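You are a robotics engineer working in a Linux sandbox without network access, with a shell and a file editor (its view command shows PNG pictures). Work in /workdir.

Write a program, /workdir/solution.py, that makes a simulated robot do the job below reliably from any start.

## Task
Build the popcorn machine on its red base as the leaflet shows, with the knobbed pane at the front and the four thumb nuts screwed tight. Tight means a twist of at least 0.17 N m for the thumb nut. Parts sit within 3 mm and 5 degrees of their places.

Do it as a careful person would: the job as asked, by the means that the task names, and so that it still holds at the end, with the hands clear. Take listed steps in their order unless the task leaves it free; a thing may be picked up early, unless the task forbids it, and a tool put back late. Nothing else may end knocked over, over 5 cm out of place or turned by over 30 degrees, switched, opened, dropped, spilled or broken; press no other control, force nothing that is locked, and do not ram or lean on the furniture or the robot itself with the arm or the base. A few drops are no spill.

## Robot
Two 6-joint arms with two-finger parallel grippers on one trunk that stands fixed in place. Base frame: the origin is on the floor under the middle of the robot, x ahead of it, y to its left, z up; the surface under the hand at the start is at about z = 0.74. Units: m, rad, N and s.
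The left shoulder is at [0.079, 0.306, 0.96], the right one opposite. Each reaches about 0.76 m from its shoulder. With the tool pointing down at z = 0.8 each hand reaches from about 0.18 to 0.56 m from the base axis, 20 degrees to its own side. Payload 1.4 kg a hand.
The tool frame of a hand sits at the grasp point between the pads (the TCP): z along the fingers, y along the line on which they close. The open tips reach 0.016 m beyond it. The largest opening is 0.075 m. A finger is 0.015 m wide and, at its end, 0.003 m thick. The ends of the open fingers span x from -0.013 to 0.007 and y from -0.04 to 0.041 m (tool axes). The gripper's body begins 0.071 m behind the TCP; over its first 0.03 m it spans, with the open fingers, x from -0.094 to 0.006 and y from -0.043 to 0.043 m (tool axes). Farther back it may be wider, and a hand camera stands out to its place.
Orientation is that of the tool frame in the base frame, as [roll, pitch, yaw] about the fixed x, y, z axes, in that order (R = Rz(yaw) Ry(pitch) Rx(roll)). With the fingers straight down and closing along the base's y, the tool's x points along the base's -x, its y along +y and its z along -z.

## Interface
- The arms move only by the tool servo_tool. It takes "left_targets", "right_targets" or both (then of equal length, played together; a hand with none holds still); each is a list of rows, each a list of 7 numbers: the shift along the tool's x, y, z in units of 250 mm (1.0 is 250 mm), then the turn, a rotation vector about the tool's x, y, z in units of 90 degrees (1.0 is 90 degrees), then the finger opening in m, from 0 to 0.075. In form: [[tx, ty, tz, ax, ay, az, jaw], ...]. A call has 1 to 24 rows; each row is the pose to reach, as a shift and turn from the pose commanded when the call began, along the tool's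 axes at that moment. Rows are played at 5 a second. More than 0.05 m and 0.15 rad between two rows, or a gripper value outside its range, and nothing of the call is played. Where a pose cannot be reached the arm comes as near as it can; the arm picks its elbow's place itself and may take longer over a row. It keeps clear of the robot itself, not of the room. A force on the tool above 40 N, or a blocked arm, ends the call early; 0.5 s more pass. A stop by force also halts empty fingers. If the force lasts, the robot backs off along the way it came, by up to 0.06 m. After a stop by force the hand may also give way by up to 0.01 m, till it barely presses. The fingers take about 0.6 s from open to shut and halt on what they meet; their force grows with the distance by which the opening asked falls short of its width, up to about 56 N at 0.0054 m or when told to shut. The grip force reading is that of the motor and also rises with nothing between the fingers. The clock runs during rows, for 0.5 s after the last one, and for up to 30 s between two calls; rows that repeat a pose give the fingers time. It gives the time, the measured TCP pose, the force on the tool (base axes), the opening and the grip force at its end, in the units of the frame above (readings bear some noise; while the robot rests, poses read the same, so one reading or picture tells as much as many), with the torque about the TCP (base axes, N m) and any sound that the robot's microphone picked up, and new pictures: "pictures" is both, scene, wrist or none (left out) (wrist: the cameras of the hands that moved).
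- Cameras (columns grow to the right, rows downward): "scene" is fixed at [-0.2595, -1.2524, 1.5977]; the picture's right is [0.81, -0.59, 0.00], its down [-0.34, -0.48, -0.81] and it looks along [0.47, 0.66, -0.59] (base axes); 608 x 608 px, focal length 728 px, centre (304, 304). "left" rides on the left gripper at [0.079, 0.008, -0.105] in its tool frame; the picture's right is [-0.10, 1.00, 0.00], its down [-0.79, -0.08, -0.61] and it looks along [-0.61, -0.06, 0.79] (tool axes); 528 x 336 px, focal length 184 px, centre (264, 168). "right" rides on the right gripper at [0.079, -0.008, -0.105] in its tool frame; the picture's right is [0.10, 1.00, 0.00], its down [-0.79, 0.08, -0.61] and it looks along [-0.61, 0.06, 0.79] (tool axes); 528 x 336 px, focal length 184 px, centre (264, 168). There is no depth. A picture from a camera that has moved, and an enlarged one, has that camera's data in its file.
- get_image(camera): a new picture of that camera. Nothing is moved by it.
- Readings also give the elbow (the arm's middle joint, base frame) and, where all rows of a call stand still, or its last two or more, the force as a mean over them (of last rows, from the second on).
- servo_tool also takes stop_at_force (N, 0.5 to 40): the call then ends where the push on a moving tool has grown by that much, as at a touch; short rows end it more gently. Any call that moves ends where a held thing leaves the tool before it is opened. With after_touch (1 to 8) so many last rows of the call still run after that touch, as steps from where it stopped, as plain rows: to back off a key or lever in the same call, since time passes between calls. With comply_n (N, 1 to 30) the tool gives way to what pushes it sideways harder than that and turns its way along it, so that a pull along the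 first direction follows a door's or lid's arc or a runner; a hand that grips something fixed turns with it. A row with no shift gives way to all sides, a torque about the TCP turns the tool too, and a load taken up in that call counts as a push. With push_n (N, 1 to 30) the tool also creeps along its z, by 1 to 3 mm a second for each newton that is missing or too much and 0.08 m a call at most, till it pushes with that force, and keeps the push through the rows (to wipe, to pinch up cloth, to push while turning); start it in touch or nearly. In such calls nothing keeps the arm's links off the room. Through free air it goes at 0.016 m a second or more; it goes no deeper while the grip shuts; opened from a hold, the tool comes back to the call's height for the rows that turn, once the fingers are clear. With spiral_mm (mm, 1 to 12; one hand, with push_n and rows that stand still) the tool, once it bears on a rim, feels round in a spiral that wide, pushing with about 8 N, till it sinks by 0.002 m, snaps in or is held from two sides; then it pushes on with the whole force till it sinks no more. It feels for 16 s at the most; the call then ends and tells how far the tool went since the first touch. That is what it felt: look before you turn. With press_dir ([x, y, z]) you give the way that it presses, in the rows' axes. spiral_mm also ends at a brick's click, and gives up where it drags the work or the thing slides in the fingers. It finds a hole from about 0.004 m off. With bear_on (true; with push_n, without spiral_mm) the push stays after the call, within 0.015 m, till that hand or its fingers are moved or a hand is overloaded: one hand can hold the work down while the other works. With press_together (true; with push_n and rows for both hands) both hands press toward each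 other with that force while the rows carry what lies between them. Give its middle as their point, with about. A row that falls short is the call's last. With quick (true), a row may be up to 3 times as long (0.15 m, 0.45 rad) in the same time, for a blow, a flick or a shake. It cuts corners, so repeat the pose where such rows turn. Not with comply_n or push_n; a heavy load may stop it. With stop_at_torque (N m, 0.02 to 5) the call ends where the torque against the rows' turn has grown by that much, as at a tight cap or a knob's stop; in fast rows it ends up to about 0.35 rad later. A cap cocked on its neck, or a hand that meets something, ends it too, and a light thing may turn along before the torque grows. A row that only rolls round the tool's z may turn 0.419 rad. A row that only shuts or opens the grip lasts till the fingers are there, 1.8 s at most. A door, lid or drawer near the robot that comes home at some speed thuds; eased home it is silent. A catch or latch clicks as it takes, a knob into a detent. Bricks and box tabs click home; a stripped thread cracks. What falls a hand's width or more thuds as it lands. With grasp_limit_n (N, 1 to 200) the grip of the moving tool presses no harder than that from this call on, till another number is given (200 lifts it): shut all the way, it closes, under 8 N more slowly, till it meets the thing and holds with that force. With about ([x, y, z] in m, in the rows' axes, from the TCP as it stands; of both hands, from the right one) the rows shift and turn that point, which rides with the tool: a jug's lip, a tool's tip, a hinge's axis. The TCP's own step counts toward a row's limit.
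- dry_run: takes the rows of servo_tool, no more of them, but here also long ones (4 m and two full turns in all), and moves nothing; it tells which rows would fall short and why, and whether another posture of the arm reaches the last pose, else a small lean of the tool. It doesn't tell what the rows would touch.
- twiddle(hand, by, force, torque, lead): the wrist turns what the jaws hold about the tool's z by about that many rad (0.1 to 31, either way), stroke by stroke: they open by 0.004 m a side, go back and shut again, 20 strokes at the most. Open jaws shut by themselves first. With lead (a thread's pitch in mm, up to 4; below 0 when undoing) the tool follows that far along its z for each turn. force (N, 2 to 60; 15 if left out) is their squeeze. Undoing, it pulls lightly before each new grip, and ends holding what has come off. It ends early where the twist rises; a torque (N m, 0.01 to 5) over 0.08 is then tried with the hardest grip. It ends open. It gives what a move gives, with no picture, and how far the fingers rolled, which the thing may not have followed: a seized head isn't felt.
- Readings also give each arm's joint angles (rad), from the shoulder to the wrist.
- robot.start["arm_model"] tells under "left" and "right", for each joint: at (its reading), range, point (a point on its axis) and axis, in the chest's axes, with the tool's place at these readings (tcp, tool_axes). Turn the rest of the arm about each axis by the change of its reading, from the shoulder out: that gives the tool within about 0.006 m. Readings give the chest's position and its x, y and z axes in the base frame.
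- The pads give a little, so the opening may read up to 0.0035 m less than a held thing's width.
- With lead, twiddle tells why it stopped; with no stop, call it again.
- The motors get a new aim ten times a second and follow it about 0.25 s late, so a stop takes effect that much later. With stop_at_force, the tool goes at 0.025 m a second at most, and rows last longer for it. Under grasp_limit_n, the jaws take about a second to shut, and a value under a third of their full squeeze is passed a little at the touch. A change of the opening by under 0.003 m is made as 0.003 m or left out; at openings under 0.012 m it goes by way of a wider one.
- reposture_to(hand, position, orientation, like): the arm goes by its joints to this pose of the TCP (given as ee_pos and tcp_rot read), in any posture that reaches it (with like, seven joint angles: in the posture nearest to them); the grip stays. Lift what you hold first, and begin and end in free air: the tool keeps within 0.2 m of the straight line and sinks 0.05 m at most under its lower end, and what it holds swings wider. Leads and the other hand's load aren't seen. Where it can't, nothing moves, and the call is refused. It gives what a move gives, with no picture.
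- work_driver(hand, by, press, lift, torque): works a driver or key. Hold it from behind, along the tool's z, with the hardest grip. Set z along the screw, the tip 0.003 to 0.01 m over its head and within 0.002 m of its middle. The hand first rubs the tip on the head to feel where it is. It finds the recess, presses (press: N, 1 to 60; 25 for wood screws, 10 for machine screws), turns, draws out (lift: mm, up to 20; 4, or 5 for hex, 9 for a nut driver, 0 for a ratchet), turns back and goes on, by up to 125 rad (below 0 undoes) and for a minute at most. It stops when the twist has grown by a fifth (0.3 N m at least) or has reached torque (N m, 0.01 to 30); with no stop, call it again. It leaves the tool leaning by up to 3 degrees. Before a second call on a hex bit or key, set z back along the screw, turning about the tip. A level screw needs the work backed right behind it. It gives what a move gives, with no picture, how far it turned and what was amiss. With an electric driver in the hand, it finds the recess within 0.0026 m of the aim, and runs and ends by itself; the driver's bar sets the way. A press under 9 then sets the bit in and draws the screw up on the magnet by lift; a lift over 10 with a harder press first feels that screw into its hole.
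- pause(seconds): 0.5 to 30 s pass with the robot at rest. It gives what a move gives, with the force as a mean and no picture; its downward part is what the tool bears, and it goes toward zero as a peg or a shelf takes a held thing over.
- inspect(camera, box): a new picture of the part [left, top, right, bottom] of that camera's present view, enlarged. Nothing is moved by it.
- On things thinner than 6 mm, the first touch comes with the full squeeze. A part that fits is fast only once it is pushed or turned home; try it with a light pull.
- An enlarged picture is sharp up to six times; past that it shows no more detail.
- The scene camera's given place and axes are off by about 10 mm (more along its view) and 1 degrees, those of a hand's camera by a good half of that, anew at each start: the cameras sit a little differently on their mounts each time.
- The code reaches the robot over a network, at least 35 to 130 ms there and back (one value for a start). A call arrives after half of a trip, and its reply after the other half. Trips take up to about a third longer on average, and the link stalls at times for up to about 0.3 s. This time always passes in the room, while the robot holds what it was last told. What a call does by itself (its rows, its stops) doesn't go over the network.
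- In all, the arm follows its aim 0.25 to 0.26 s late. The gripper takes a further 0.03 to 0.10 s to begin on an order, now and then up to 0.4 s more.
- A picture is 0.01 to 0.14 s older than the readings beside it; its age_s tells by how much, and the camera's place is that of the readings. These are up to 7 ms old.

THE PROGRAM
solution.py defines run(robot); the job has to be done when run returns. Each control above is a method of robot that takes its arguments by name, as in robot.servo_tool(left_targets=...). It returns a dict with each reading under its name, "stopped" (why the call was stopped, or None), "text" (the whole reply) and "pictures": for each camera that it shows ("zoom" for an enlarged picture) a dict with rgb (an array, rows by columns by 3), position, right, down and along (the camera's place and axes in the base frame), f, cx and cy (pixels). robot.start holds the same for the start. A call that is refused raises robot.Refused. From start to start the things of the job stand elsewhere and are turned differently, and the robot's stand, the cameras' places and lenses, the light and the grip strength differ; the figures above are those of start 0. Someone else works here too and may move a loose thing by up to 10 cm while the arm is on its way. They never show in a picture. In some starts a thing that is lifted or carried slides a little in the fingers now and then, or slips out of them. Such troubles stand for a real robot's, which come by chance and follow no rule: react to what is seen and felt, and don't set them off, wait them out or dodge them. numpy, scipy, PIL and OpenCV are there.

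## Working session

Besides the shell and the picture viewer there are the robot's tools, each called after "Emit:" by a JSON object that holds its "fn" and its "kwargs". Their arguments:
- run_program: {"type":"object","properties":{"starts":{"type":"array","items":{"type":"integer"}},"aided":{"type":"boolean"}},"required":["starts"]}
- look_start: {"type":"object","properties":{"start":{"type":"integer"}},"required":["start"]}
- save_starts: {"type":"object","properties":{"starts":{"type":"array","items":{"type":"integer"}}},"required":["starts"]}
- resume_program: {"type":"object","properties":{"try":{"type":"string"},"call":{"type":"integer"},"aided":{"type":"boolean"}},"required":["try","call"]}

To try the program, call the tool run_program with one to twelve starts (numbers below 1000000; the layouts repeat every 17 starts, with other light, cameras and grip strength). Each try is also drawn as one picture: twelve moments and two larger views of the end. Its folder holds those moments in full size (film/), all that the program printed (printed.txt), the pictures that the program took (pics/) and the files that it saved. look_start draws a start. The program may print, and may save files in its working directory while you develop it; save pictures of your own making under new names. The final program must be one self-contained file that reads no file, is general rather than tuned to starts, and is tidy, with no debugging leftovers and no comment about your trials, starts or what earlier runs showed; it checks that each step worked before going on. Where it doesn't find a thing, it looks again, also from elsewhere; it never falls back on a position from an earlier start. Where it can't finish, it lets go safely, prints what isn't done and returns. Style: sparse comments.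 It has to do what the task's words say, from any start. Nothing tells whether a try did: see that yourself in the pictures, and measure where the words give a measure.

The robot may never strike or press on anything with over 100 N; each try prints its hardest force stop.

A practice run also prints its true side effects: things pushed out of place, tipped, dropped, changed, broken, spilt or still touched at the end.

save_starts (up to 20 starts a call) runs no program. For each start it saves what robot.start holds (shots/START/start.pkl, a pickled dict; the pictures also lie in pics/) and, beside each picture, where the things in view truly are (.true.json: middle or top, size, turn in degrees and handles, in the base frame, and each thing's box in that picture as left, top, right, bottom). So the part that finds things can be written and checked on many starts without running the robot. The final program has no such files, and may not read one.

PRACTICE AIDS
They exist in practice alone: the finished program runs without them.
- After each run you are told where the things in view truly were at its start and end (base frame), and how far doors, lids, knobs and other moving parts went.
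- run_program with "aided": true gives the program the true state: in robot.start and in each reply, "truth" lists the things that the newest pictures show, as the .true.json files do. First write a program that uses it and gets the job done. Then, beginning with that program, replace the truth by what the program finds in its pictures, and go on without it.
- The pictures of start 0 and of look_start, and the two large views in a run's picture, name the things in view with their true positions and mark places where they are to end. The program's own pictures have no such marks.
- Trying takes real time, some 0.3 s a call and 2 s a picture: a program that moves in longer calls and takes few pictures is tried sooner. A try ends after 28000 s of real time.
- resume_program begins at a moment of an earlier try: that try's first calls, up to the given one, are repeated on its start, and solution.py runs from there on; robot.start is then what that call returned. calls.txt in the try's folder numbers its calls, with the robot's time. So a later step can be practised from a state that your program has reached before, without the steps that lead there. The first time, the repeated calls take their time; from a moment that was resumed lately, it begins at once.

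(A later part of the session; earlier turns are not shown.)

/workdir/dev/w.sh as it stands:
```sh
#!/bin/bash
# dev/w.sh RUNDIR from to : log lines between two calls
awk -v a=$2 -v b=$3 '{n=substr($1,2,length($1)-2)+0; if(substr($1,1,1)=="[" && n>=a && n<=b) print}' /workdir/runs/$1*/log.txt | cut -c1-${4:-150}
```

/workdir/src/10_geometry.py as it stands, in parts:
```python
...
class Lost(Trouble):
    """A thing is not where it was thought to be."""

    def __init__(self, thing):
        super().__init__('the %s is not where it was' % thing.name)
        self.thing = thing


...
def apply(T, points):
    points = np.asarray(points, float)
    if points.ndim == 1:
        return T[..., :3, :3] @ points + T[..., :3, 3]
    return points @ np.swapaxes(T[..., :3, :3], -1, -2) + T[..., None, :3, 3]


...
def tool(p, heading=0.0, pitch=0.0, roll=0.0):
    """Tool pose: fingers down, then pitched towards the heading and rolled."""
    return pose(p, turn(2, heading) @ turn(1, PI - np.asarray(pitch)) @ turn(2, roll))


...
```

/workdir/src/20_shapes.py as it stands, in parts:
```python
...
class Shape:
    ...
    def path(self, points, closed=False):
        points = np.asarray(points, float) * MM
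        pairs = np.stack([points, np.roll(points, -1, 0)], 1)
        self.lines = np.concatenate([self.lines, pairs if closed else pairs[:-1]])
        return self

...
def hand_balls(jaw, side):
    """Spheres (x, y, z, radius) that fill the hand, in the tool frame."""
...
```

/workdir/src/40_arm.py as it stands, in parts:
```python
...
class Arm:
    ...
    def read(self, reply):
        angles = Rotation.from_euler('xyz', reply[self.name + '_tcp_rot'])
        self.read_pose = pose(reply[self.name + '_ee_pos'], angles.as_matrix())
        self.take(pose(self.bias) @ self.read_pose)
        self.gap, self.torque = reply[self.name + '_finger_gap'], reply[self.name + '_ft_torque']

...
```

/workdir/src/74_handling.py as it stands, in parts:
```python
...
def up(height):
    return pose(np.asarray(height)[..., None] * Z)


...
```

View /workdir/tmp/x.png

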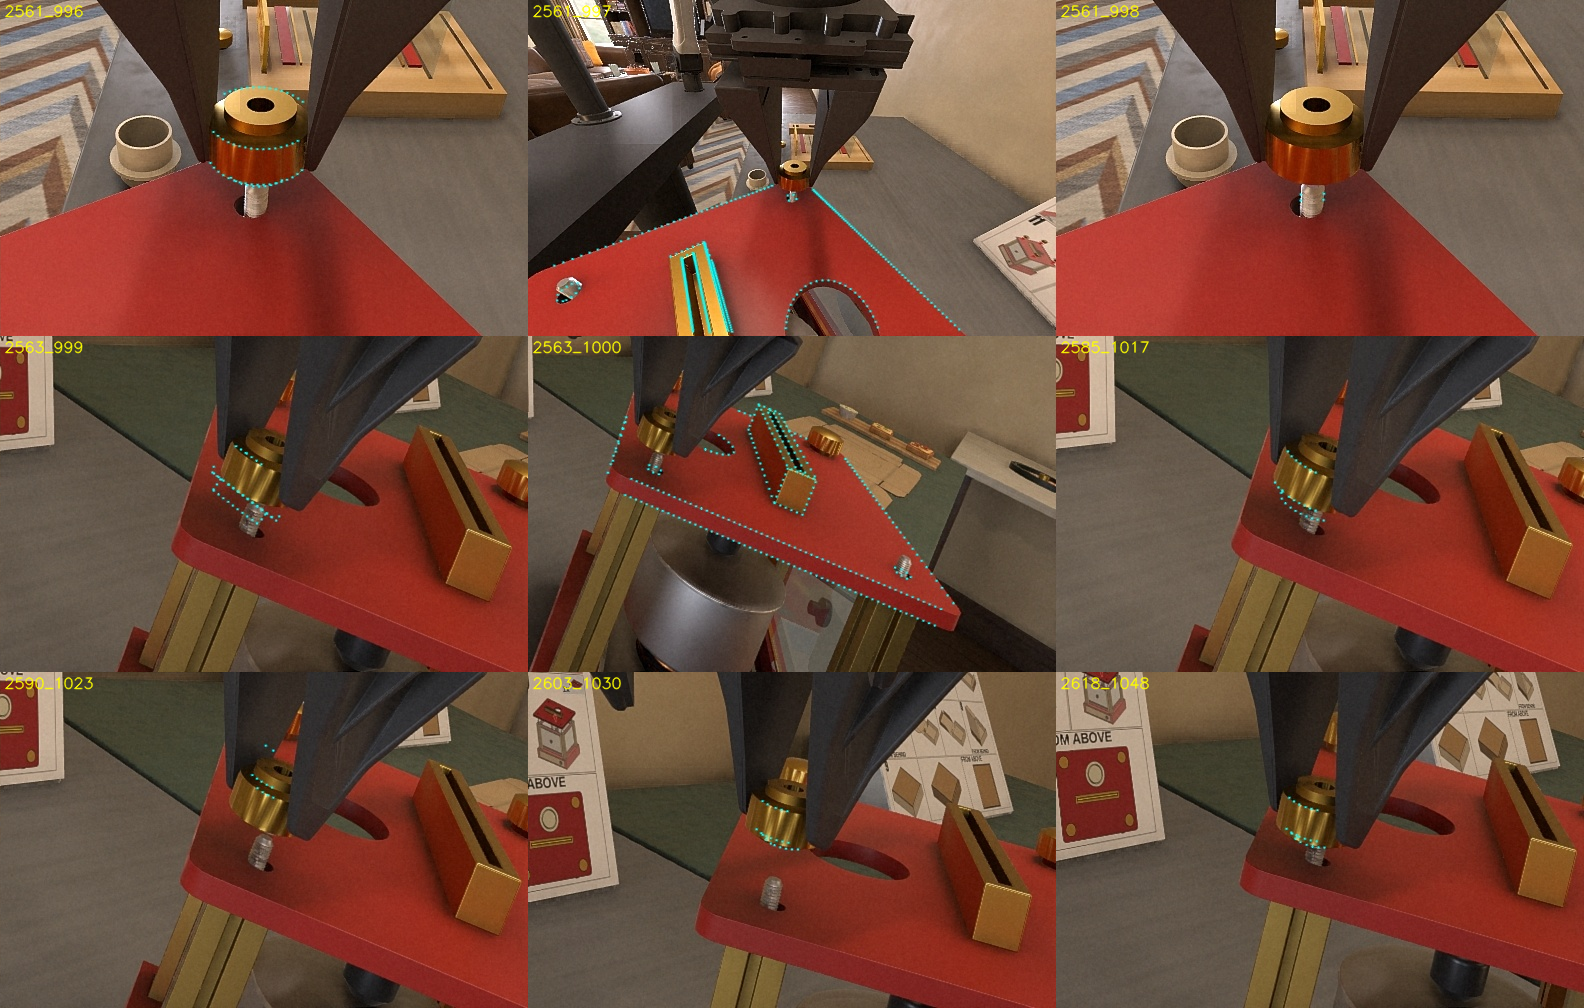

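```bash
cd /workdir && for d in runs/02[5-9]_* runs/03*; do [ -f $d/log.txt ] || continue; n=$(grep -c "\] gap " $d/log.txt); echo "$(basename $d) grasps=$n $(grep "TROUBLE.*send>send\|TROUBLE.*>send:" $d/log.txt | sed -e 's/TROUBLE the //; s/ is not where it was//; s/persist>install>//; s/>send>send:[0-9]*//; s/fetch>//' | tr '\n' ';' | cut -c1-330)"; done; cat src/64_kinds.py
```

```text
025_start7 grasps=0 
026_start0 grasps=0 
026_start3 grasps=0 
027_start1 grasps=0 
027_start2 grasps=0 
027_start4 grasps=0 
027_start7 grasps=0 
028_start0 grasps=0 
029_start17 grasps=8 
029_start18 grasps=5 
029_start19 grasps=8 [98] cup persist>bring_base>relay>pick>reach>line>steer>send:721;
029_start20 grasps=4 
029_start21 grasps=8 [245] post pick>reach>line>steer>send:721;
029_start22 grasps=3 
030_start17 grasps=8 
030_start18 grasps=12 
030_start19 grasps=12 
030_start20 grasps=12 
030_start21 grasps=11 
030_start22 grasps=16 
031_start17 grasps=13 
031_start18 grasps=14 [1297] nut persist>put_back>set_down>travel>glide>send:731;
031_start19 grasps=15 
031_start20 grasps=15 
031_start21 grasps=3 [155] post seat>approach>travel>glide>send:731;
031_start22 grasps=20 
032_start10 grasps=30 [1401] nut start_nut>approach>travel>glide>send:736;
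032_start11 grasps=29 
032_start13 grasps=35 
032_start6 grasps=21 
032_start8 grasps=25 [210] stirrer seat>approach>travel>glide>send:736;[1462] nut persist>back_off>line>steer>send:736;
032_start9 grasps=33 [1522] nut persist>back_off>line>steer>send:736;[1539] nut pick>reach>line>steer>send:736;[1556] nut pick>reach>line>steer>send:736;[1575] nut pick>reach>line>steer>send:736;[1592] nut pick>reach>line>steer>send:736;[1609] nut pick>reach>line>steer>send:736;
033_start0 grasps=23 
033_start12 grasps=38 [507] post relay>set_down>travel>glide;[2187] nut start_nut>approach>travel>glide;[2485] nut pick>pick>reach>line>steer;[2823] nut relay>set_down>travel>glide;
033_start14 grasps=22 
033_start15 grasps=26 [2144] nut start_nut>approach>travel>glide;
033_start16 grasps=49 
033_start2 grasps=24 [919] nut pick>pick>reach>line>steer;
033_start5 grasps=29 [446] post relay>pick>grip;
033_start7 grasps=29 
# ---------------------------------------------------------------- the parts and where to grip them

def degrees(first, last, step):
    return np.radians(np.arange(first, last + 1e-6, step))


def round_grips(z, tilts):
    heading, tilt = grid(degrees(0, 345, 15), tilts)
    return tool(z * MM * Z, heading, tilt), 0.3 * abs(tilt - 0.15)


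def flat_grips(points, tilts, headings=(0, PI)):
    index, heading, tilt = grid(range(len(points)), headings, tilts)
    points = np.array(points, float)[index.astype(int)]
    return tool(points[:, :3] * MM, heading, tilt), points[:, 3] + 0.3 * abs(tilt - 0.1)


def wall_grips(radius, z, angles, tilts, cost=0.0):
    poses, costs = flat_grips([(0, radius, z, cost)], tilts)
    return (upright((0, 0, 0), angles)[:, None] @ poses).reshape(-1, 4, 4), np.tile(costs, len(angles))


def joined(*families):
    return tuple(np.concatenate(column) for column in zip(*families))


class Kind:
    """A shape, its level that shows best from above, and grips with their costs and the width they close on."""

    def __init__(self, shape, level, width, grips, floor=0.0, squeeze=200, fallen=None):
        self.shape, self.level, self.width, self.floor, self.fallen = shape, level * MM, width * MM, floor * MM, fallen
        self.grips, self.costs = grips
        self.opening, self.least = min(self.width + 0.018, OPEN), max(self.width - 0.0065, 0.0008)
        self.squeeze, self.passable = squeeze, level > 60 and width < 5


def plate_grips(a, z, lower):
    """Grips on the top edge of an upright plate, and on its sides at these heights."""
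    top = [(x, 0, z, abs(x) / 250) for x in np.linspace(12 - a / 2, a / 2 - 12, 7)]
    sides = [flat_grips([(x, 0, low, 0.4) for low in lower], degrees(45, 105, 15), [heading])
             for x, heading in ((10 - a / 2, 0), (a / 2 - 10, PI))]
    return joined(flat_grips(top, degrees(-30, 70, 10)), *sides)


def pane_kind(a, knob=False):
    return Kind(pane_shape(a, knob), 129, 3, plate_grips(a, 119, (70, 95, 115)))


def socket_grips():
    walls = [([(i * 94.1, j * 65, -8, 0) for i, j in CORNERS], (-PI / 2, PI / 2)), ([(i * 80, j * 79.1, -8, 0) for i, j in CORNERS], (0, PI))]
    poses, costs = joined(*(flat_grips(points, degrees(14, 34, 10), headings) for points, headings in walls))
    return poses @ pose((-0.0005, 0, -0.016)), costs


def post_grips():
    """Grips across a standing post, and shallow ones for a post that lies on the table."""
    headings = degrees(0, 270, 90)
    shallow, costs = flat_grips([(0, 0, z, 1.5) for z in (60, 80, 100, 120, 140)], degrees(40, 100, 10), headings)
    return joined(flat_grips([(0, 0, z, abs(z - 130) / 500) for z in (70, 100, 130, 150)], degrees(-30, 100, 10), headings),
                  (shallow @ pose(-0.0095 * Z), costs))


TILTS = degrees(-20, 50, 10)
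KINDS = {
    'base': Kind(base_shape(), 50, 7.8, socket_grips(), floor=50),
    'pan': Kind(pan_shape(), 20, 3, joined(wall_grips(47.5, 22, np.array([0, PI]), TILTS),
                                           wall_grips(62.5, 22, np.array([1, 3]) * PI / 2, TILTS, 0.2))),
    'heater': Kind(heater_shape(), 22, 51, round_grips(20, TILTS)),
    'pot': Kind(pot_shape(), 48, 4, wall_grips(42.5, 48, degrees(0, 345, 15), TILTS)),
    'stirrer': Kind(stirrer_shape(), 8, 18, round_grips(29, TILTS)),
    'lid': Kind(lid_shape(), 7, 21, round_grips(31, TILTS)),
    'post': Kind(post_shape(), 157, 20, post_grips(), fallen=pose((0, 0.08, 0.01), turn(0, PI / 2))),
    'narrow pane': pane_kind(118),
    'wide pane': pane_kind(148),
    'knobbed pane': pane_kind(148, True),
    'roof': Kind(roof_shape(), 8, 16, flat_grips([(x, -10, 27, abs(x) / 100) for x in (-20, 0, 20)], TILTS)),
    'nut': Kind(nut_shape(), 14, 24.6, round_grips(19.5, TILTS)),
    'cup': Kind(cup_shape(), 42, 40, round_grips(44, TILTS), squeeze=12),
    'sign': Kind(sign_shape(), 62, 4, plate_grips(110, 56, [48])),
}
RACKS = (
    ('pane rack', pane_rack(), 0.134, [('sign', (0, 0, 13)), ('knobbed pane', (0, 50, 5)), ('narrow pane', (0, 100, 5)),
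                                       ('narrow pane', (0, 150, 5)), ('wide pane', (0, 200, 5))]),
    ('post rack', post_rack(), 0.163, [('post', (0, y, 6)) for y in (-90, -30, 30, 90)]),
)
```

```bash
cd /workdir && for e in "033_start12 503 510" "033_start12 2182 2190" "033_start12 2481 2487" "033_start12 2818 2826" "033_start2 915 921" "032_start10 1396 1403" "032_start8 205 212" "031_start21 150 157"; do echo "== $e"; dev/w.sh $e 260 | grep -v "CHECK\|fit "; done; python - <<'P'
import sys,pickle,glob
sys.path.insert(0,'dev')
from fake import *
for r,n in(('033_start12',507),('033_start12',2187),('033_start12',2485),('033_start12',2823),('033_start2',919),('032_start10',1401),('032_start8',210),('031_start21',155)):
    f=glob.glob('runs/%s/cp_trouble_%04d.pkl'%(r,n))
    if not f: print('none',r);continue
    _,things,arms,rest,_=pickle.load(open(f[0],'rb'))
    for t in things:
        if t.get('dropped'): print(r,n,t['name'],(t['local'][:3,3]*1000).round(),(t['home'][:3,3]*1000).round())
P
```

```text
== 033_start12 503 510
[506]   ! servo_tool {'stopped': 'stopped in row 24 (left hand): the held thing left the tool; the commanded pose is now the measured one', 'heard': 'thud'}
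[507] TROUBLE the post is not where it was persist>install>fetch>relay>set_down>travel>glide>send>send:746
== 033_start12 2182 2190
[2183] gap nut 23.7
[2186]   ! servo_tool {'stopped': 'stopped in row 6 (right hand): the held thing left the tool; the commanded pose is now the measured one', 'heard': 'thud'}
[2187] TROUBLE the nut is not where it was persist>install>start_nut>approach>travel>glide>send>send:746
== 033_start12 2481 2487
[2483] gap nut 23.2
[2484]   ! servo_tool {'stopped': 'stopped in row 5 (right hand): the held thing left the tool; the commanded pose is now the measured one'}
[2485] TROUBLE the nut is not where it was persist>install>fetch>pick>pick>reach>line>steer>send>send:746
== 033_start12 2818 2826
[2819] gap nut 23.1
[2822]   ! servo_tool {'stopped': 'stopped in row 6 (right hand): the held thing left the tool; the commanded pose is now the measured one'}
[2823] TROUBLE the nut is not where it was persist>install>fetch>relay>set_down>travel>glide>send>send:746
[2826] view right 0.26 -0.1 0.0 0.0
== 033_start2 915 921
[917] gap nut 23.8
[918]   ! servo_tool {'stopped': 'stopped in row 5 (right hand): the held thing left the tool; the commanded pose is now the measured one'}
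[919] TROUBLE the nut is not where it was persist>install>fetch>pick>pick>reach>line>steer>send>send:746
== 032_start10 1396 1403
[1398] strokes [ 9 24 24 24 24 24 23 21]
[1398] direct nut 0.41
[1400]   ! servo_tool {'stopped': 'stopped in row 5 (right hand): the held thing left the tool; the commanded pose is now the measured one'}
[1401] TROUBLE the nut is not where it was persist>install>start_nut>approach>travel>glide>send:736
== 032_start8 205 212
[206] gap stirrer 16.2
[209]   ! servo_tool {'stopped': 'stopped in row 5 (right hand): the held thing left the tool; the commanded pose is now the measured one'}
[210] TROUBLE the stirrer is not where it was persist>install>seat>approach>travel>glide>send:736
== 031_start21 150 157
[154]   ! servo_tool {'stopped': 'stopped in row 5 (right hand): the held thing left the tool; the commanded pose is now the measured one', 'heard': 'thud'}
[155] TROUBLE the post is not where it was persist>install>seat>approach>travel>glide>send:731
033_start12 507 post [ 381. -178.  853.] [562. 206. 743.]
033_start12 2187 nut [391. -69. 865.] [339. -25. 744.]
033_start12 2485 nut [348.   2. 781.] [346.   3. 745.]
033_start12 2823 nut [ 372. -212.  808.] [ 346. -309.  739.]
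033_start2 919 nut [252.  33. 781.] [252.  36. 746.]
032_start10 1401 nut [ 312. -319.  958.] [ 403. -415.  929.]
032_start8 210 stirrer [ 286. -346.  831.] [ 290. -349.  737.]
031_start21 155 post [392. 171. 823.] [380. 206. 749.]
```

```bash
cd /workdir && cat src/62_search.py; sed -n 1,60p src/50_world.py; cat dev/fake.py | head -60
```

```text
# ---------------------------------------------------------------- finding things on the table

CELL = 0.0025
AREA = np.array([(0.16, -0.84), (0.86, 0.54)])
LYING = spread_of((10, 10, 1.5), (6, 6, 150))
TUMBLED = spread_of((10, 10, 8), (80, 80, 100))
ROUGH = spread_of((20, 20, 15), (40, 40, 150))


def table_grey(pictures, table):
    points = grid(np.arange(0.3, 0.7, 0.01), np.arange(-0.6, 0.4, 0.01), [table]).T
    colours = np.concatenate([p.sample(p.project(points)[None])[0][p.shows(points, hand_screen(p))] for p in pictures])
    return np.median(colours[np.ptp(colours, axis=1) < 0.35 * colours.max(1)], 0)


class Survey:
    """Pictures of the table, seen as maps of edges and colours at any height."""

    def __init__(self, world, pictures):
        self.world, self.pictures, self.maps = world, pictures, {}
        for picture in pictures:
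            picture.place()
        self.cells = np.stack(np.meshgrid(*(np.arange(*span, CELL) for span in AREA.T), indexing='ij'), -1)

    def map(self, level):
        if level not in self.maps:
            points = np.dstack([self.cells, np.full(self.cells.shape[:2], self.world.table + level)])
            total, weights = 0, 1e-6
            for picture in self.pictures:
                coarse = points[::4, ::4]
                seen = picture.shows(coarse.reshape(-1, 3), hand_screen(picture)).reshape(coarse.shape[:2])
                seen = cv2.resize(cv2.erode(np.uint8(seen), np.ones((2, 2))), points.shape[1::-1], interpolation=cv2.INTER_NEAREST)
                pixels = picture.project(points)
                weight = np.float32(seen / norm(points - picture.T[:3, 3], axis=-1) ** 4)[..., None]
                total = total + weight * np.dstack([edge_field(picture.sample(pixels), 1), colour_scores(picture, pixels)])
                weights = weights + weight
            self.maps[level] = np.float32(total / weights)
        return self.maps[level]

    def propose(self, shape, level, count):
        """Upright poses at which the shape's edges and colours at that level fit the map best."""
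        lines = shape.lines[(abs(shape.lines[..., 2] - level) < 0.0035).all(1)]
        lengths = norm(lines[:, 1] - lines[:, 0], axis=1)
        index = np.repeat(np.arange(len(lines)), 1 + (lengths / CELL).astype(int))
        share = (np.arange(len(index)) - np.searchsorted(index, index) + 0.5) / np.bincount(index)[index]
        points = lines[index, 0] + share[:, None] * (lines[index, 1] - lines[index, 0])
        spots = shape.spots[abs(shape.spots[:, 2] - level) < 0.022]
        radius = norm(np.r_[points, spots[:, :3]][:, :2], axis=1).max()
        half, layers = int(radius / CELL) + 2, self.map(level)
        best, best_yaw = np.full(layers.shape[:2], -1.0), np.zeros(layers.shape[:2])
        for yaw in np.arange(0, shape.period + 1e-6, min(0.2, 0.009 / radius)):
            R, kernel = turn(2, yaw), np.zeros((2 * half + 1, 2 * half + 1, layers.shape[2]), np.float32)
            along = unit(lines[index, 1] - lines[index, 0]) @ R.T
            i, j = (np.round((points @ R.T)[:, :2] / CELL).astype(int) + half).T
            np.add.at(kernel[..., :2], (i, j), doubled(along * (1, -1, 0)) * 2 / len(points))
            i, j = (np.round((spots[:, :3] @ R.T)[:, :2] / CELL).astype(int) + half).T
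            np.add.at(kernel, (i, j, 2 + spots[:, 3].astype(int)), 1 / len(spots))
            response = sum(cv2.filter2D(layers[..., k], -1, kernel[..., k], borderType=cv2.BORDER_CONSTANT)
                           for k in range(layers.shape[2]) if kernel[..., k].any())
            best_yaw[response > best] = yaw
            best = np.maximum(best, response)
        return [upright((*self.cells[i, j], self.world.table), best_yaw[i, j]) for j, i in peaks_of(best, count, 9)]

    def judge(self, shape, T, thing=None, spread=LYING, count=3):
        """The pose fitted in the pictures that show the place best, and how well it looks there."""
        points, ranked = apply(T, shape.hull[::max(1, len(shape.hull) // 40)]), []
        for picture in self.pictures:
            if picture.shows(points).mean() > 0.4:
                screens = hand_screen(picture) + self.world.screens(picture.arm, thing)
                ranked.append((picture.shows(points, screens).mean() ** 2 / norm(picture.T[:3, 3] - T[:3, 3]), picture, screens))
        results = []
        for worth, picture, screens in sorted(ranked, key=lambda item: -item[0])[:count]:
            view = (shape, picture, screens)
            fitted, score = fit([view], T, spread, 50 if spread is ROUGH else 12)[:2]
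            results.append((score * colour_match(view, fitted), worth, fitted))
        if not results:
            return 0.0, T
        score = np.average([r[0] for r in results], weights=[r[1] + 1e-6 for r in results])
        return score, max(results, key=lambda r: r[0] * r[1])[2]

    def find(self, kind, spread=LYING, thing=None, fallen=False):
        """The likeliest place where a thing of this kind stands, or lies if it has fallen, as (score, pose)."""
        found, shape, rest = [], kind.shape, kind.fallen if fallen else pose(kind.floor * Z)
        outline = Shape(2 * PI if fallen else shape.period).add(shape, rest)
        for T in self.propose(outline, kind.width if fallen else kind.level, 30):
            middle = apply(T, [(0, 0, 0.008 + 0.02 * fallen)])
            if len(found) < 5 and all(other.distance(middle)[0] > 0.004 for other in self.world.things if other is not thing):
                turns = (0, PI) if outline.period == 2 * PI else (0,)
                found.append(max((self.judge(shape, T @ upright((0, 0, 0), a) @ rest, thing, spread) for a in turns), key=lambda r: r[0]))
        return max(found, key=lambda r: r[0], default=(0.0, None))


# ---------------------------------------------------------------- things and free paths

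class Thing:
    """A part, whose pose is kept relative to what carries it: the table, a hand or the base."""

    def __init__(self, name, shape, T, carrier=None):
        self.name, self.shape, self.carrier, self.local = name, shape, carrier, T
        self.kind, self.grip, self.goal, self.home = None, None, T, T
        self.fitted = self.dropped = False
        self.turns = 0.0

    def pose(self):
        return self.local if self.carrier is None else self.carrier.pose() @ self.local

    def put(self, T, carrier=None):
        self.carrier, self.local = carrier, T if carrier is None else inv(carrier.pose()) @ T

    def lies(self):
        return self.pose()[2, 2] < 0.5

    def foot(self):
        return self.shape.hull[self.shape.hull[:, 2] < 0.006]

    def points(self, margin=0.0):
        return (apply(self.pose(), self.shape.hull)[:, None] + np.r_[np.eye(3), -np.eye(3)] * margin).reshape(-1, 3)

    def distance(self, points, T=None, within=0.1):
        local = apply(inv(self.pose() if T is None else T), points.reshape(-1, 3))
        hull = self.shape.hull
        out = norm(np.maximum(np.maximum(hull.min(0) - local, local - hull.max(0)), 0), axis=1)
        near = out < within
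        out[near] = np.maximum(self.shape.distance(local[near]), np.where(out[near] > 0, out[near], -1))
        return out.reshape(points.shape[:-1])


BODY = [Thing('crossbar', Shape().block(310, 860, 760, 852), np.eye(4)), Thing('mast', Shape().drum(70, 852, 70, 1600, (-40, 0)), np.eye(4))]
BODY += [Thing('shoulder', Shape().drum(110, 852, 110, 1010, (60, 300 * side)), np.eye(4)) for side in (-1, 1)]


class World:
    def __init__(self, robot):
        self.left, self.right = Arm(robot, 'left'), Arm(robot, 'right')
        self.table, self.things, self.mates, self.doubt = 0.74, [], [], 0.0
        self.random = np.random.default_rng(0)

    def other(self, arm):
        return self.left if arm is self.right else self.right

    def clearance(self, arm, q, jaw, skip=(), load=None, partner=True, extra=()):
        """Least distance from the arm, and from a load (thing, pose in the tool), to everything else."""
        q = np.atleast_2d(q)
        centres, radii = arm.balls(q, jaw)
        own = np.arange(len(radii)) >= len(radii) - len(ARM_BALLS)
        if load:
            points = apply(arm.pose(q) @ load[1], load[0].shape.hull)
            centres = np.concatenate([centres, points], 1)
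            radii, own = np.r_[radii, np.zeros(points.shape[1])], np.r_[own, np.zeros(points.shape[1], bool)]
            skip = (*skip, load[0])
        least = (centres[..., 2] - radii).min(1) - self.table
        for part in BODY:
exec(open('/workdir/dev/load.py').read())
import time,types
def log(*a): pass
def fakejob(path='/workdir/runs/013_start7/cp_learn.pkl',cls=None):
    n,things,arms,rest,start=pickle.load(open(path,'rb'));robot=types.SimpleNamespace(start=start);job=(cls or Job)(robot);vars(job).update(rest)
    for d in things:
        t=Thing(d['name'],None,None);vars(t).update(d);job.things.append(t)
        if d['shape'] is None: t.kind=KINDS[t.name];t.shape=t.kind.shape
        else: t.kind=None;t.shape=Shape();vars(t.shape).update(d['shape'])
    def deref(c): return c and(getattr(job,c[1]) if c[0]=='arm' else job.things[c[1]])
    for t in job.things: t.carrier=deref(t.carrier)
    for k,d in arms.items(): a=getattr(job,k);vars(a).update(d);a.held=deref(a.held)
    job.base=job.named('base')[0];return job
from lay import layout
NAMES={'popcorn machine base':'base','steel pan':'pan','heater ring':'heater','popping pot':'pot','brass stirrer':'stirrer','popping pot lid':'lid','corner post':'post','serving pane':'knobbed pane','machine roof':'roof','popcorn sign':'sign','kernel cup':'cup'}
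def fakeworld(k):
    job=fakejob();job.things=[];job.table=.74
    for a in(job.left,job.right): a.offset=a.offset*0;a.shift=np.zeros(3)
    for t in layout(k):
        n=NAMES.get(t['name'],t['name']);c=t['centre'];yaw=np.radians(t['yaw'])
        if n=='sign':
            R=upright((c[0],c[1],.74),yaw)
            for (name,rack,_,slots),T in zip(RACKS,(R,upright((c[0]+.1,c[1]+.155,.74),yaw))):
                job.things.append(Thing(name,rack,T))
                for kind,at in slots: job.add(kind,T@pose(np.array(at)*MM))
            job.table_edge=c[0]-.138
        elif n in KINDS and 'pane' not in n and n!='post': job.add(n,upright((c[0],c[1],.74+KINDS[n].floor+.002*(n=='roof')),yaw))
    job.base=job.named('base')[0];return job
def loadfit(run,k):
    f=sorted(glob.glob('/workdir/runs/%s*/fits/*_%s.pkl'%(run,k)))[0];d=pickle.load(open(f,'rb'));name,T,prior,score,pics=d[:5];views=[]
    shape=KINDS[name[:-2]].shape if name[:-2] in KINDS else KINDS['base'].shape
    for rgb,fo,c,PT,tl,jaw,grey,sc in pics:
        p=Picture.__new__(Picture);p.rgb,p.f,p.centre,p.T,p.tool,p.jaw=rgb,fo,c,PT,tl,jaw;p.size=np.array(rgb.shape[1::-1]);p.smooth=cv2.GaussianBlur(rgb.astype(np.float32),(0,0),.7);p.arm=types.SimpleNamespace(grey=grey)
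        scr=[]
        for so,op,ST,g in sc:
            s=Shape();s.solids,s.opaque=so,op;scr.append((s,ST,g))
        views.append((shape,p,scr))
    return name,T,prior,score,views
```

```bash
cd /workdir && grep -n "def hand_balls" -B3 -A26 src/*.py | cut -d- -f3- | cut -c1-190; grep -n "def tool" -A8 src/10_geometry.py; sed -n 60,90p src/50_world.py; grep -n "def pane_rack" -A10 src/20_shapes.py;  grep -n "def post_rack" -A8 src/20_shapes.py; grep -n "def roof_shape" -A14 src/20_shapes.py; python - <<'P'
exec(open('/workdir/dev/load.py').read())
b=hand_balls(.037,-1)
for t in range(-60,71,10):
    T=tool(0*Z,0.,np.radians(t))@up(-.011);p=apply(T,b[:,:3]);print(t,round(((p[:,2]-b[:,3]).min())*1000),end='; ')
P
```

```text
    return shape


src/20_shapes.py:240:def hand_balls(jaw, side):
    """Spheres (x, y, z, radius) that fill the hand, in the tool frame."""
    balls = []
    for z, r in ((14.5, 1.5), (9, 2), (2, 2.5), (-7, 3.5), (-17, 5), (-29, 7.5), (-43, 10.5), (-55, 12)):
        back = max(z - 22 - max(0, -z - 25), -94) + r
        for x in np.linspace(7 - r, back, int((7 - r - back) / max(2 * r, 7)) + 2):
            balls += [(x, way * (jaw / 2 / MM + r), z, r) for way in (-1, 1)]
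    balls += [(x, y, -73, 20) for x in (-81, -56, -31, -7) for y in (-30, 0, 30)]
    balls += [(-44, 0, z, 36) for z in (-100, -130, -165)] + [(-84, 0, -92, 18)]
    rail = 50 + (75 - max(jaw / MM - 18, 0)) / 2
    balls += [(-52, y, -60, 9) for y in np.outer((-1, 1), np.linspace(45, rail, 4)).ravel()]
    balls += [(x, 8 * side, -106, 14) for x in (0, 20, 40, 60)] + [(87, 8 * side, -110, CAMERA)]
    return np.array(balls) * MM


112:def tool(p, heading=0.0, pitch=0.0, roll=0.0):
113-    """Tool pose: fingers down, then pitched towards the heading and rolled."""
114-    return pose(p, turn(2, heading) @ turn(1, PI - np.asarray(pitch)) @ turn(2, roll))
115-
116-
117-# ---------------------------------------------------------------- kinematics
118-
119-AXES = (2, 1, 1, 1, 0, 2)
120-LINKS = np.array([(0, 0, 0), (20, 0, 0), (0, 0, 264), (-60, 0, 245), (0, 0, 74), (0, 0, 0)]) * MM
        for part in BODY:
            least = np.minimum(least, (part.distance(centres[:, ~own]) - (radii + 0.012 * (radii != CAMERA * MM))[~own]).min(1))
        for thing in (*self.things, *extra):
            if thing not in skip:
                least = np.minimum(least, (thing.distance(centres) - radii).min(1))
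        return np.minimum(least, self.apart(arm, centres, radii + 0.018 * own, self.other(arm).q) - 0.005) if partner else least

    def apart(self, arm, centres, radii, q):
        """How far sets of spheres are from the other arm at these joint angles."""
        other, least = self.other(arm), np.full(len(centres), 0.15)
        theirs, sizes = other.balls(q, other.gap)
        sizes[-len(ARM_BALLS):] += 0.018
        near = norm(centres[:, ::4, None] - theirs[::4], axis=-1).min((1, 2)) < 0.3
        least[near] = (norm(centres[near, :, None] - theirs, axis=-1) - radii[:, None] - sizes).min((1, 2), initial=1)
        return least

    def route(self, arm, goal, margin=0.025):
        """Joint waypoints to the goal through free air, by growing a tree from either end."""
        load, jaw, draw = arm.held and (arm.held, arm.held.local), max(arm.gap, arm.jaw), self.random
        ends = np.array([arm.q, goal])
        at_ends = self.clearance(arm, ends, jaw, load=load)

        def span(a, b):
            return norm((a - b) * (0.45, 0.4, 0.35, 0.22, 0.18, 0.13), axis=-1)

        def advance(a, b):
            """The share of the way from a to b that is free."""
            shares = np.linspace(0, 1, 3 + int(span(a, b) / 0.012))
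            for stride in (4, 1):
                q = a + shares[::stride, None] * (b - a)
                need = np.minimum(margin, (at_ends - 0.002 + 6 * margin * span(q[:, None], ends)).min(1))
211:def pane_rack(a=165, b=232, h=27, y=97):
212-    return Shape(2 * PI).box(a, b, 0, h, (0, y))
213-
214-
215-def post_rack(a=44, b=230, h=26, y=0):
216-    return Shape(PI).box(a, b, 0, h, (0, y))
217-
218-
219-def finger_edges(jaw, t0=1.1, t1=1.9, t2=3.46, t3=4.98, t4=5.74, t5=12, t6=19, x0=-6.7, x1=-18.65, x2=-29.3, x3=-45.3, g2=0.7, g3=1.75, xt=5.5):
220-    shape = Shape()
221-    for way in (-1, 1):
215:def post_rack(a=44, b=230, h=26, y=0):
216-    return Shape(PI).box(a, b, 0, h, (0, y))
217-
218-
219-def finger_edges(jaw, t0=1.1, t1=1.9, t2=3.46, t3=4.98, t4=5.74, t5=12, t6=19, x0=-6.7, x1=-18.65, x2=-29.3, x3=-45.3, g2=0.7, g3=1.75, xt=5.5):
220-    shape = Shape()
221-    for way in (-1, 1):
222-        outer = [(xt, 0, 16), (xt, t0, 16), (7, t1, 13.5), (7, t2, 3), (7, t3, -5), (7, t4, -12), (7, t5, -28), (7, t6, -45)]
223-        inner = [(x0, 0, 16), (x1, 0, 3), (x2, g2, -8), (x3, g3, -25)]
156:def roof_shape(a=202, b=172, t=8, hole=8, cup=42, cy=36, ha=118, hb=16, hy=-10, h=28, sa=111, sb=5):
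157-    shape = Shape(2 * PI).block(a, b, 0, t).ring(cup, t, (0, cy))
158-    for z, i in itertools.product((0, t), (-1, 1)):
159-        shape.path([(i * a / 2, 9 - b / 2, z), (i * a / 2, b / 2 - 9, z)])
160-        shape.path([(9 - a / 2, i * b / 2, z), (a / 2 - 9, i * b / 2, z)])
161-    for at in SOCKETS:
162-        shape.ring(hole, t, at)
163-    shape.box(ha, hb, t, h, (0, hy)).rect(sa, sb, h, (0, hy)).paint('gold', grid((-45, -15, 15, 45), (hy - 5, hy + 5), [h]).T)
164-    return shape.paint('red', grid((-85, -45, 45, 85), (-75, -45, 45, 75), [t]).T)
165-
166-
167-def post_shape(a=20, h=157, groove=4.3, deep=5, top=174, stud=6):
168-    face = Shape()
169-    edge = [(a / 2, groove / 2), (a / 2, a / 2), (groove / 2, a / 2)]
170-    for x, y in edge:
-60 -50; -50 -32; -40 -16; -30 -8; -20 -7; -10 -6; 0 -5; 10 -6; 20 -7; 30 -7; 40 -8; 50 -18; 60 -44; 70 -69; 
```

```bash
cd /workdir && dev/w.sh 033_start15 2020 2146 125 | grep -v "view\|CHECK\|settle [456]\|leans\|fit " | head -60; dev/w.sh 033_start15 2225 2276 110 | grep -v "view\|CHECK\|leans" | head -50
```

```text
[2023]    sight [ 0.1 -0.3  0.3  0.7  1.7 -0.2] [-0.   0.3 -0.3  2.8  0.3  0.8] [ 2.5 -0.2  3.  -4.1 -2.7 -0.3]
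[2023] hover [ 0.4 -1.4 -4.4 -3.  -1.   0. ]
[2029]    sight [ 0.5 -0.3  0.8  0.1  1.3 -0. ] [ 0.   0.3 -0.1  7.3  1.5 -1.3] [ 2.7 -0.6  2.7 -3.6 -2.1  0.5]
[2029] hover [  0.6  -1.7  -4.1 -12.8   0.8   0. ]
[2034]    sight [ 0.5  0.2  0.5 -0.4 -0.1  0.2] [-0.   0.1 -0.   3.8 -0.9  1.4] [ 2.6 -1.   2.4 -3.3 -2.5  0.1]
[2034] hover [  0.8  -1.6  -3.8 -10.4  -2.4  -0. ]
[2035]   settle 3 0.3 [ 0.7 -1.2 -0.3 -3.2 -0.8 -1.8] [ 0.7 -0.4 -3.3]
[2039]   settle 7 -0.9 [-0.3  0.   0.8 -2.7  4.1  4.1] [ 0.3  0.1 -4.7]
[2046]    sight [ 0.7 -0.6  0.   0.1  1.6  0.1] [-0.   0.1 -0.4  7.2  2.1 -0.1] [ 2.9 -0.8  2.9 -3.1 -2.   0.3]
[2046] hover [ 1.  -2.  -3.4 -9.1  4.1 -0. ]
[2052]    sight [ 0.4  0.1  0.8 -0.1 -0.3 -0.1] [-0.   0.1 -0.1  6.3 -0.5  0.1] [ 2.5 -0.7  2.7 -3.3 -2.1  0.4]
[2052] hover [  1.   -2.   -3.  -15.7  -0.3   0. ]
[2059]    sight [ 0.5 -0.   0.6 -0.4 -0.7  0.1] [-0.   0.2 -0.1  8.  -1.  -1.1] [ 2.5 -1.1  2.3 -2.1 -1.8  0.4]
[2059] hover [  1.1  -2.1  -2.6 -16.5  -0.2   0. ]
[2064]    sight [ 0.1 -0.  -0.2 -0.1 -0.2  0.1] [ 0.   0.   0.   7.1 -0.7 -0.8] [ 2.6 -0.8  2.6 -3.  -2.7 -0. ]
[2064] hover [  1.3  -1.8  -2.3 -16.2  -2.3  -0. ]
[2065]   settle 3 -0.8 [ 1.8 -2.2  0.7 -2.4 -3.  -0.4] [ 1.  -0.4 -3.8]
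[2069]   settle 7 -0.4 [ 0.4 -0.   0.4  1.1 -1.3  6.2] [ 0.3  0.3 -4.3]
[2076]    sight [-0.3 -0.6 -0.4 -0.1 -0.9 -0.2] [ 0.   0.2 -0.5 19.1  2.2  2.1] [ 3.   0.1  3.1 -3.7 -3.   0.4]
[2076] hover [  1.4  -1.6  -2.1 -19.1   2.4  -0. ]
[2081]    sight [ 0.6  0.9  0.6 -0.4 -0.1  0.4] [-0.   0.2 -0.  17.9 -1.8 -1.4] [ 2.6 -1.   2.4 -2.  -3.2 -0.5]
[2081] hover [  1.5  -1.6  -1.9 -21.3  -0.6   0. ]
[2086]    sight [ 0.3 -0.7  0.4  0.2 -0.5 -0.1] [ 0.  -0.   0.1  5.6 -1.3 -1.2] [ 2.5 -0.2  2.1 -3.3 -3.6 -0.4]
[2086] hover [  1.5  -1.5  -1.6 -18.4  -0.6  -0. ]
[2091]    sight [ 0.2 -0.   0.2 -0.3 -0.1  0. ] [ 0.   0.1  0.  12.2 -0.1  0.7] [ 2.5 -0.1  1.9 -3.2 -4.  -0.4]
[2091] hover [  1.6  -1.5  -1.4 -19.   -3.6   0. ]
[2092]   settle 3 -1.4 [ 1.4 -1.2  1.4  1.  -4.5 -2.6] [ 1.1 -0.4 -4.4]
[2096]   settle 7 -1.3 [ 0.6  0.3  1.2  7.8 -0.2 -0.6] [ 0.3  0.4 -4.6]
[2099] TROUBLE the nut missed its stud persist>install>start_nut:2031
[2101] strokes [ 0 24 24 24 24 24 23 21]
[2101] direct nut 0.49
[2109]   HELD [  0.8   2.3   7.7   5.9 -28.8  -0.2] [  6.4 -45.  -35.   42.3   8.6  10.4] [ 12.3 -79.2 -53.   56.6 -10.    2.
[2110] TROUBLE the right arm is held back persist>install>start_nut>approach>hover>reach:793
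[2111] strokes [ 0 24 24 24 24 24 23 21]
[2111] direct nut 0.49
[2120]   HELD [  0.9   2.2   7.    8.7 -20.3   1.3] [  7.2 -45.  -35.   66.4 -15.2  11.9] [ 12.8 -70.3 -58.2  74.  -21.8   2.
[2121] TROUBLE the right arm is held back persist>install>start_nut>approach>hover>reach:793
[2122] strokes [ 0 24 24 24 24 24 23 21]
[2122] direct nut 0.49
[2135]    sight [ 2.  -4.5  4.4  0.4  1.7  1.4] [-0.1  0.7 -0.8  7.3  0.5 -0.7] [ 2.3  3.2  2.6 -4.1  5.5  1.3]
[2135] hover [  0.9  -3.6 -11.2  -6.3 -14.9   0. ]
[2137]   HELD [  2.9  -2.4  11.5 -10.4 -18.7  -7.9] [  3.7 -45.  -35.   80.  -14.9  11.5] [ -4.7 -61.2 -83.8 111.1  -5.2  25.
[2138] TROUBLE the right arm is held back persist>install>start_nut>approach>hover>reach:793
[2140] strokes [ 0  5 24  9  5 11 23 21]
[2140] direct nut 1.28
[2143]   ! servo_tool {'stopped': 'stopped in row 21 (right hand): the held thing left the tool; the commanded pose is now th
[2144] TROUBLE the nut is not where it was persist>install>start_nut>approach>travel>glide>send>send:746
[2225] TROUBLE the nut could not be brought within reach persist>install>fetch:1610
[2225] GAVE UP 17 the nut could not be brought within reach
[2226] TRUTH 17 [('pan', [-0.0, -2.0, 6.0], 0), ('heater', [0.0, -1.0, 10.0], 0), ('pot', [1.0, 0.0, 45.0], 0)
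[2226] STEP 18 ('cup',) wall 8219 cpu 641 sim 3780
[2226] direct cup 0.92
[2230]    fit 2230_986 cup/r 0.70 0.97 [-2.9 -0.6 -2.   0.2  0.3  0.9]
[2234]    fit 2234_987 cup/r 0.66 0.87 [-0.1  0.7  0.   0.1  0.3 -0.2]
[2236]   HELD [  4.7  -1.6   6.6   2.2 -18.6  -1. ] [-0.2  0.   6.7  3.8  3.  -0.5] [ -4.3 -17.5   8.9   4.4  
[2237] TROUBLE the right arm is held back persist>install>fetch>pick>pick>grasp>reach:793
[2239] direct cup 1.04
[2242]    fit 2242_988 cup/r 0.73 0.97 [ 0.7  1.3 -0.7  0.2  0.1  1.2]
[2244]    fit 2244_989 cup/r 0.68 0.89 [ 0.3  1.   0.3 -0.1 -0.   0.1]
[2246]   HELD [  9.    1.4  13.1   2.2 -36.5   1. ] [ 0.2 -2.7 17.5  1.4  1.8 -0. ] [  7.2 -26.3   8.2 -10.5  
[2247] TROUBLE the right arm is held back persist>install>fetch>pick>pick>grasp>reach:793
[2249] direct cup 0.97
[2253]    fit 2253_990 cup/r 0.70 0.97 [-3.1  0.9  0.2 -0.2 -0.3  3. ]
[2258]    fit 2258_991 cup/r 0.67 0.95 [-0.5 -0.5  0.3  0.2  0.1  0. ]
[2260] gap cup 38.7
[2263]    fit 2263_992 cup/r 0.57 0.59 [-0.6  0.2  0.1  0.6  3.6 -0.1]
[2268]    fit 2268_993 cup/r 0.55 0.87 [ 0.1  0.1  0.1 -0.8 -3.2 -0. ]
[2271]    fit 2271_994 cup/r 0.55 0.92 [ 0.   0.2  0.7  1.9  6.3 -0.1]
[2271]    fit 2271_995 roof/r 0.00 0.24 [  1.6   2.    1.4   3.    5.6 -14.7]
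[2273]    fit 2273_996 cup/l 0.68 0.98 [-1.9 -6.3  0.2  5.6 -4.5 10.6]
[2273]    fit 2273_997 roof/l 0.00 0.30 [ -4.2   4.   -0.8  -4.    2.8 -14.6]
[2274] TROUBLE the base is not where it was persist>install>seat>approach>hover>sight:1858
```

```bash
cd /workdir && dev/w.sh 033_start14 690 716 330 | grep -v "fit \|CHECK"; grep -n "def rest" -A16 src/*.py | cut -d- -f3- | cut -c1-170; grep -h "HELD" runs/033*/log.txt | cut -c1-150
```

```text
[694] gap wide pane 2.2
[699] view right 0.23 0.87 0.11 0.0
[706] gap wide pane 2.2
[709]   ! servo_tool {'left hand out of reach, approached as far as the arm can': "row 16 (row 16: the arm can't take that pose from this posture; short by 0.017 m and 0.07 rad)"}
[710] TROUBLE the left arm was stopped on its way persist>install>fetch>hand_over>rest>travel:926
[710] direct wide pane 1.07
[714] view left 0.44 1.0 0.0 0.0
src/70_scene.py:25:    def rest(self, arm):
        q = inverse(tool(shoulder(arm.side) + (0.12, 0.2 * arm.side, 0.1), 1.03 * arm.side, 0.5), arm.side)[0]
        if norm(q - arm.q) > 0.1:
            self.travel(arm, q)

    def sweep(self, arm, shift=0.0):
        """Pictures of the table from above, on this arm's side."""
        pictures, (width, height) = [], arm.view_size()
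        if arm.jaw < OPEN and not arm.held:
            arm.grip(OPEN)
        for heading in np.array((-0.15, -0.9) if arm is self.left else (-0.7, -0.1, 0.55)) + shift:
            for r, z, pitch in ((0.26, 1.0, 0.05), (0.32, 1.1, 0.45)):
                p = shoulder(arm.side) * (1, 1, 0) + turn(2, heading) @ (r, 0, z)
                T = tool(p + np.arange(0, 0.12, 0.02)[:, None] * Z, heading, pitch + np.arange(6) * 0.12)
                q, room = inverse(T, arm.side)
                usable = np.flatnonzero((room > 0.03) & (self.clearance(arm, q, OPEN) > 0.025))
                if len(usable):
[388]   HELD [  2.8   4.1   7.4  28.  -26.7  -0.4] [  0.8 -24.   -3.7  15.4   1.8   1.2] [  7.9 -46.3   3.2 -22.4  -2.3  11.9] 1
[1342]   HELD [ -2.3  -2.8 -13.3 -29.3   8.2   2.7] [ 2.8 -0.6  3.3 -2.5 10.  -6. ] [ 11.2  24.1  20.1   0.1  34.2 -13.6] 1
[1347]   HELD [  0.1  -3.5 -15.8 -34.9   4.2  -4.8] [  2.2  -3.9  21.3 -21.8  10.3  -8.5] [  9.7  26.4  35.5 -25.2  43.7 -29. ] 1
[2021]   HELD [  1.5  -0.1   6.4  -5.5 -60.7   2.6] [ -6.4   1.7  14.1 -80.   -1.  -21.1] [-12.5   9.8  24.2 -32.2  -8.2 -27.5] 2
[411]   HELD [ 0.1  0.9  8.7 13.5 -8.9 -3. ] [  1.2 -14.2  22.6 -30.6   1.7  -0.2] [  7.7 -36.6  25.9 -32.5   9.3  -3.6] 1
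[2109]   HELD [  0.8   2.3   7.7   5.9 -28.8  -0.2] [  6.4 -45.  -35.   42.3   8.6  10.4] [ 12.3 -79.2 -53.   56.6 -10.    2. ] 1
[2120]   HELD [  0.9   2.2   7.    8.7 -20.3   1.3] [  7.2 -45.  -35.   66.4 -15.2  11.9] [ 12.8 -70.3 -58.2  74.  -21.8   2.1] 2
[2137]   HELD [  2.9  -2.4  11.5 -10.4 -18.7  -7.9] [  3.7 -45.  -35.   80.  -14.9  11.5] [ -4.7 -61.2 -83.8 111.1  -5.2  25. ] 1
[2236]   HELD [  4.7  -1.6   6.6   2.2 -18.6  -1. ] [-0.2  0.   6.7  3.8  3.  -0.5] [ -4.3 -17.5   8.9   4.4   0.9  -2.6] 1
[2246]   HELD [  9.    1.4  13.1   2.2 -36.5   1. ] [ 0.2 -2.7 17.5  1.4  1.8 -0. ] [  7.2 -26.3   8.2 -10.5   1.7   8.5] 1
[2460]   HELD [-4.4  7.9 -5.9 17.9 32.7 16.7] [-10.    7.8   7.6   8.   -9.9  -9. ] [  5.5  -2.8  -3.3  54.  -18.3  12.8] 1
[2470]   HELD [-4.2  1.1 -6.8 16.4 33.8 -2.2] [ 4.3  3.4 10.1  4.4 -5.1 -5.6] [  6.1   0.8  15.7  42.  -17.4  12. ] 1
[1046]   HELD [  3.1   0.7   8.7  11.  -33.5  -5.3] [  0.6 -20.    0.   -9.6  -6.6  17.7] [ -5.1 -37.4   1.2 -25.8  -6.5  13.6] 1
[420]   HELD [  1.7   1.9  10.   21.4 -16.1  -3.8] [  0.3 -17.8 -10.3  -4.9   1.9   1.1] [  5.9 -42.1  -4.1 -20.4   6.2  -4.7] 1
[860]   HELD [  3.6  -0.4   9.5  -3.4 -23.5  -4.8] [-1.5 -3.4 19.4 -9.2  2.3 -5.7] [ -6.8 -23.9  10.2  -6.2  10.5  -6.6] 1
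[867]   HELD [  2.6  -0.1  10.    0.7 -22.3  -8.3] [ -1.4  -9.   25.9 -23.3   8.9 -12.7] [ -7.3 -30.8  15.9 -14.    8.1  -9.5] 2
[341]   HELD [  5.4  -4.1  10.2 -19.1 -33.4 -10.4] [  2.7 -42.5   2.4 -14.5   4.7  -3.9] [  1.9 -61.9 -11.3 -40.6  20.6  -7. ] 1
[645]   HELD [  5.1   2.5  13.   12.7 -28.1   1.3] [ 0.3 -4.3 20.3 -2.3  0.7 -1.1] [  0.4 -27.2   8.3  -4.5   7.1 -12. ] 1
[657]   HELD [  1.    2.    7.9  11.5 -15.1   3.1] [ 0.6 -5.5 -1.3 -5.9  3.7  2.6] [  2.  -28.5  -2.1  -5.4   0.4  10.6] 1
[721]   HELD [-3.  -0.  -7.8  0.4 16.1  4.8] [ -0.    0.5 -24.9  26.2   0.1  15.2] [ -0.7 -14.1   6.1  -1.5  -5.3   7.2] 1
```

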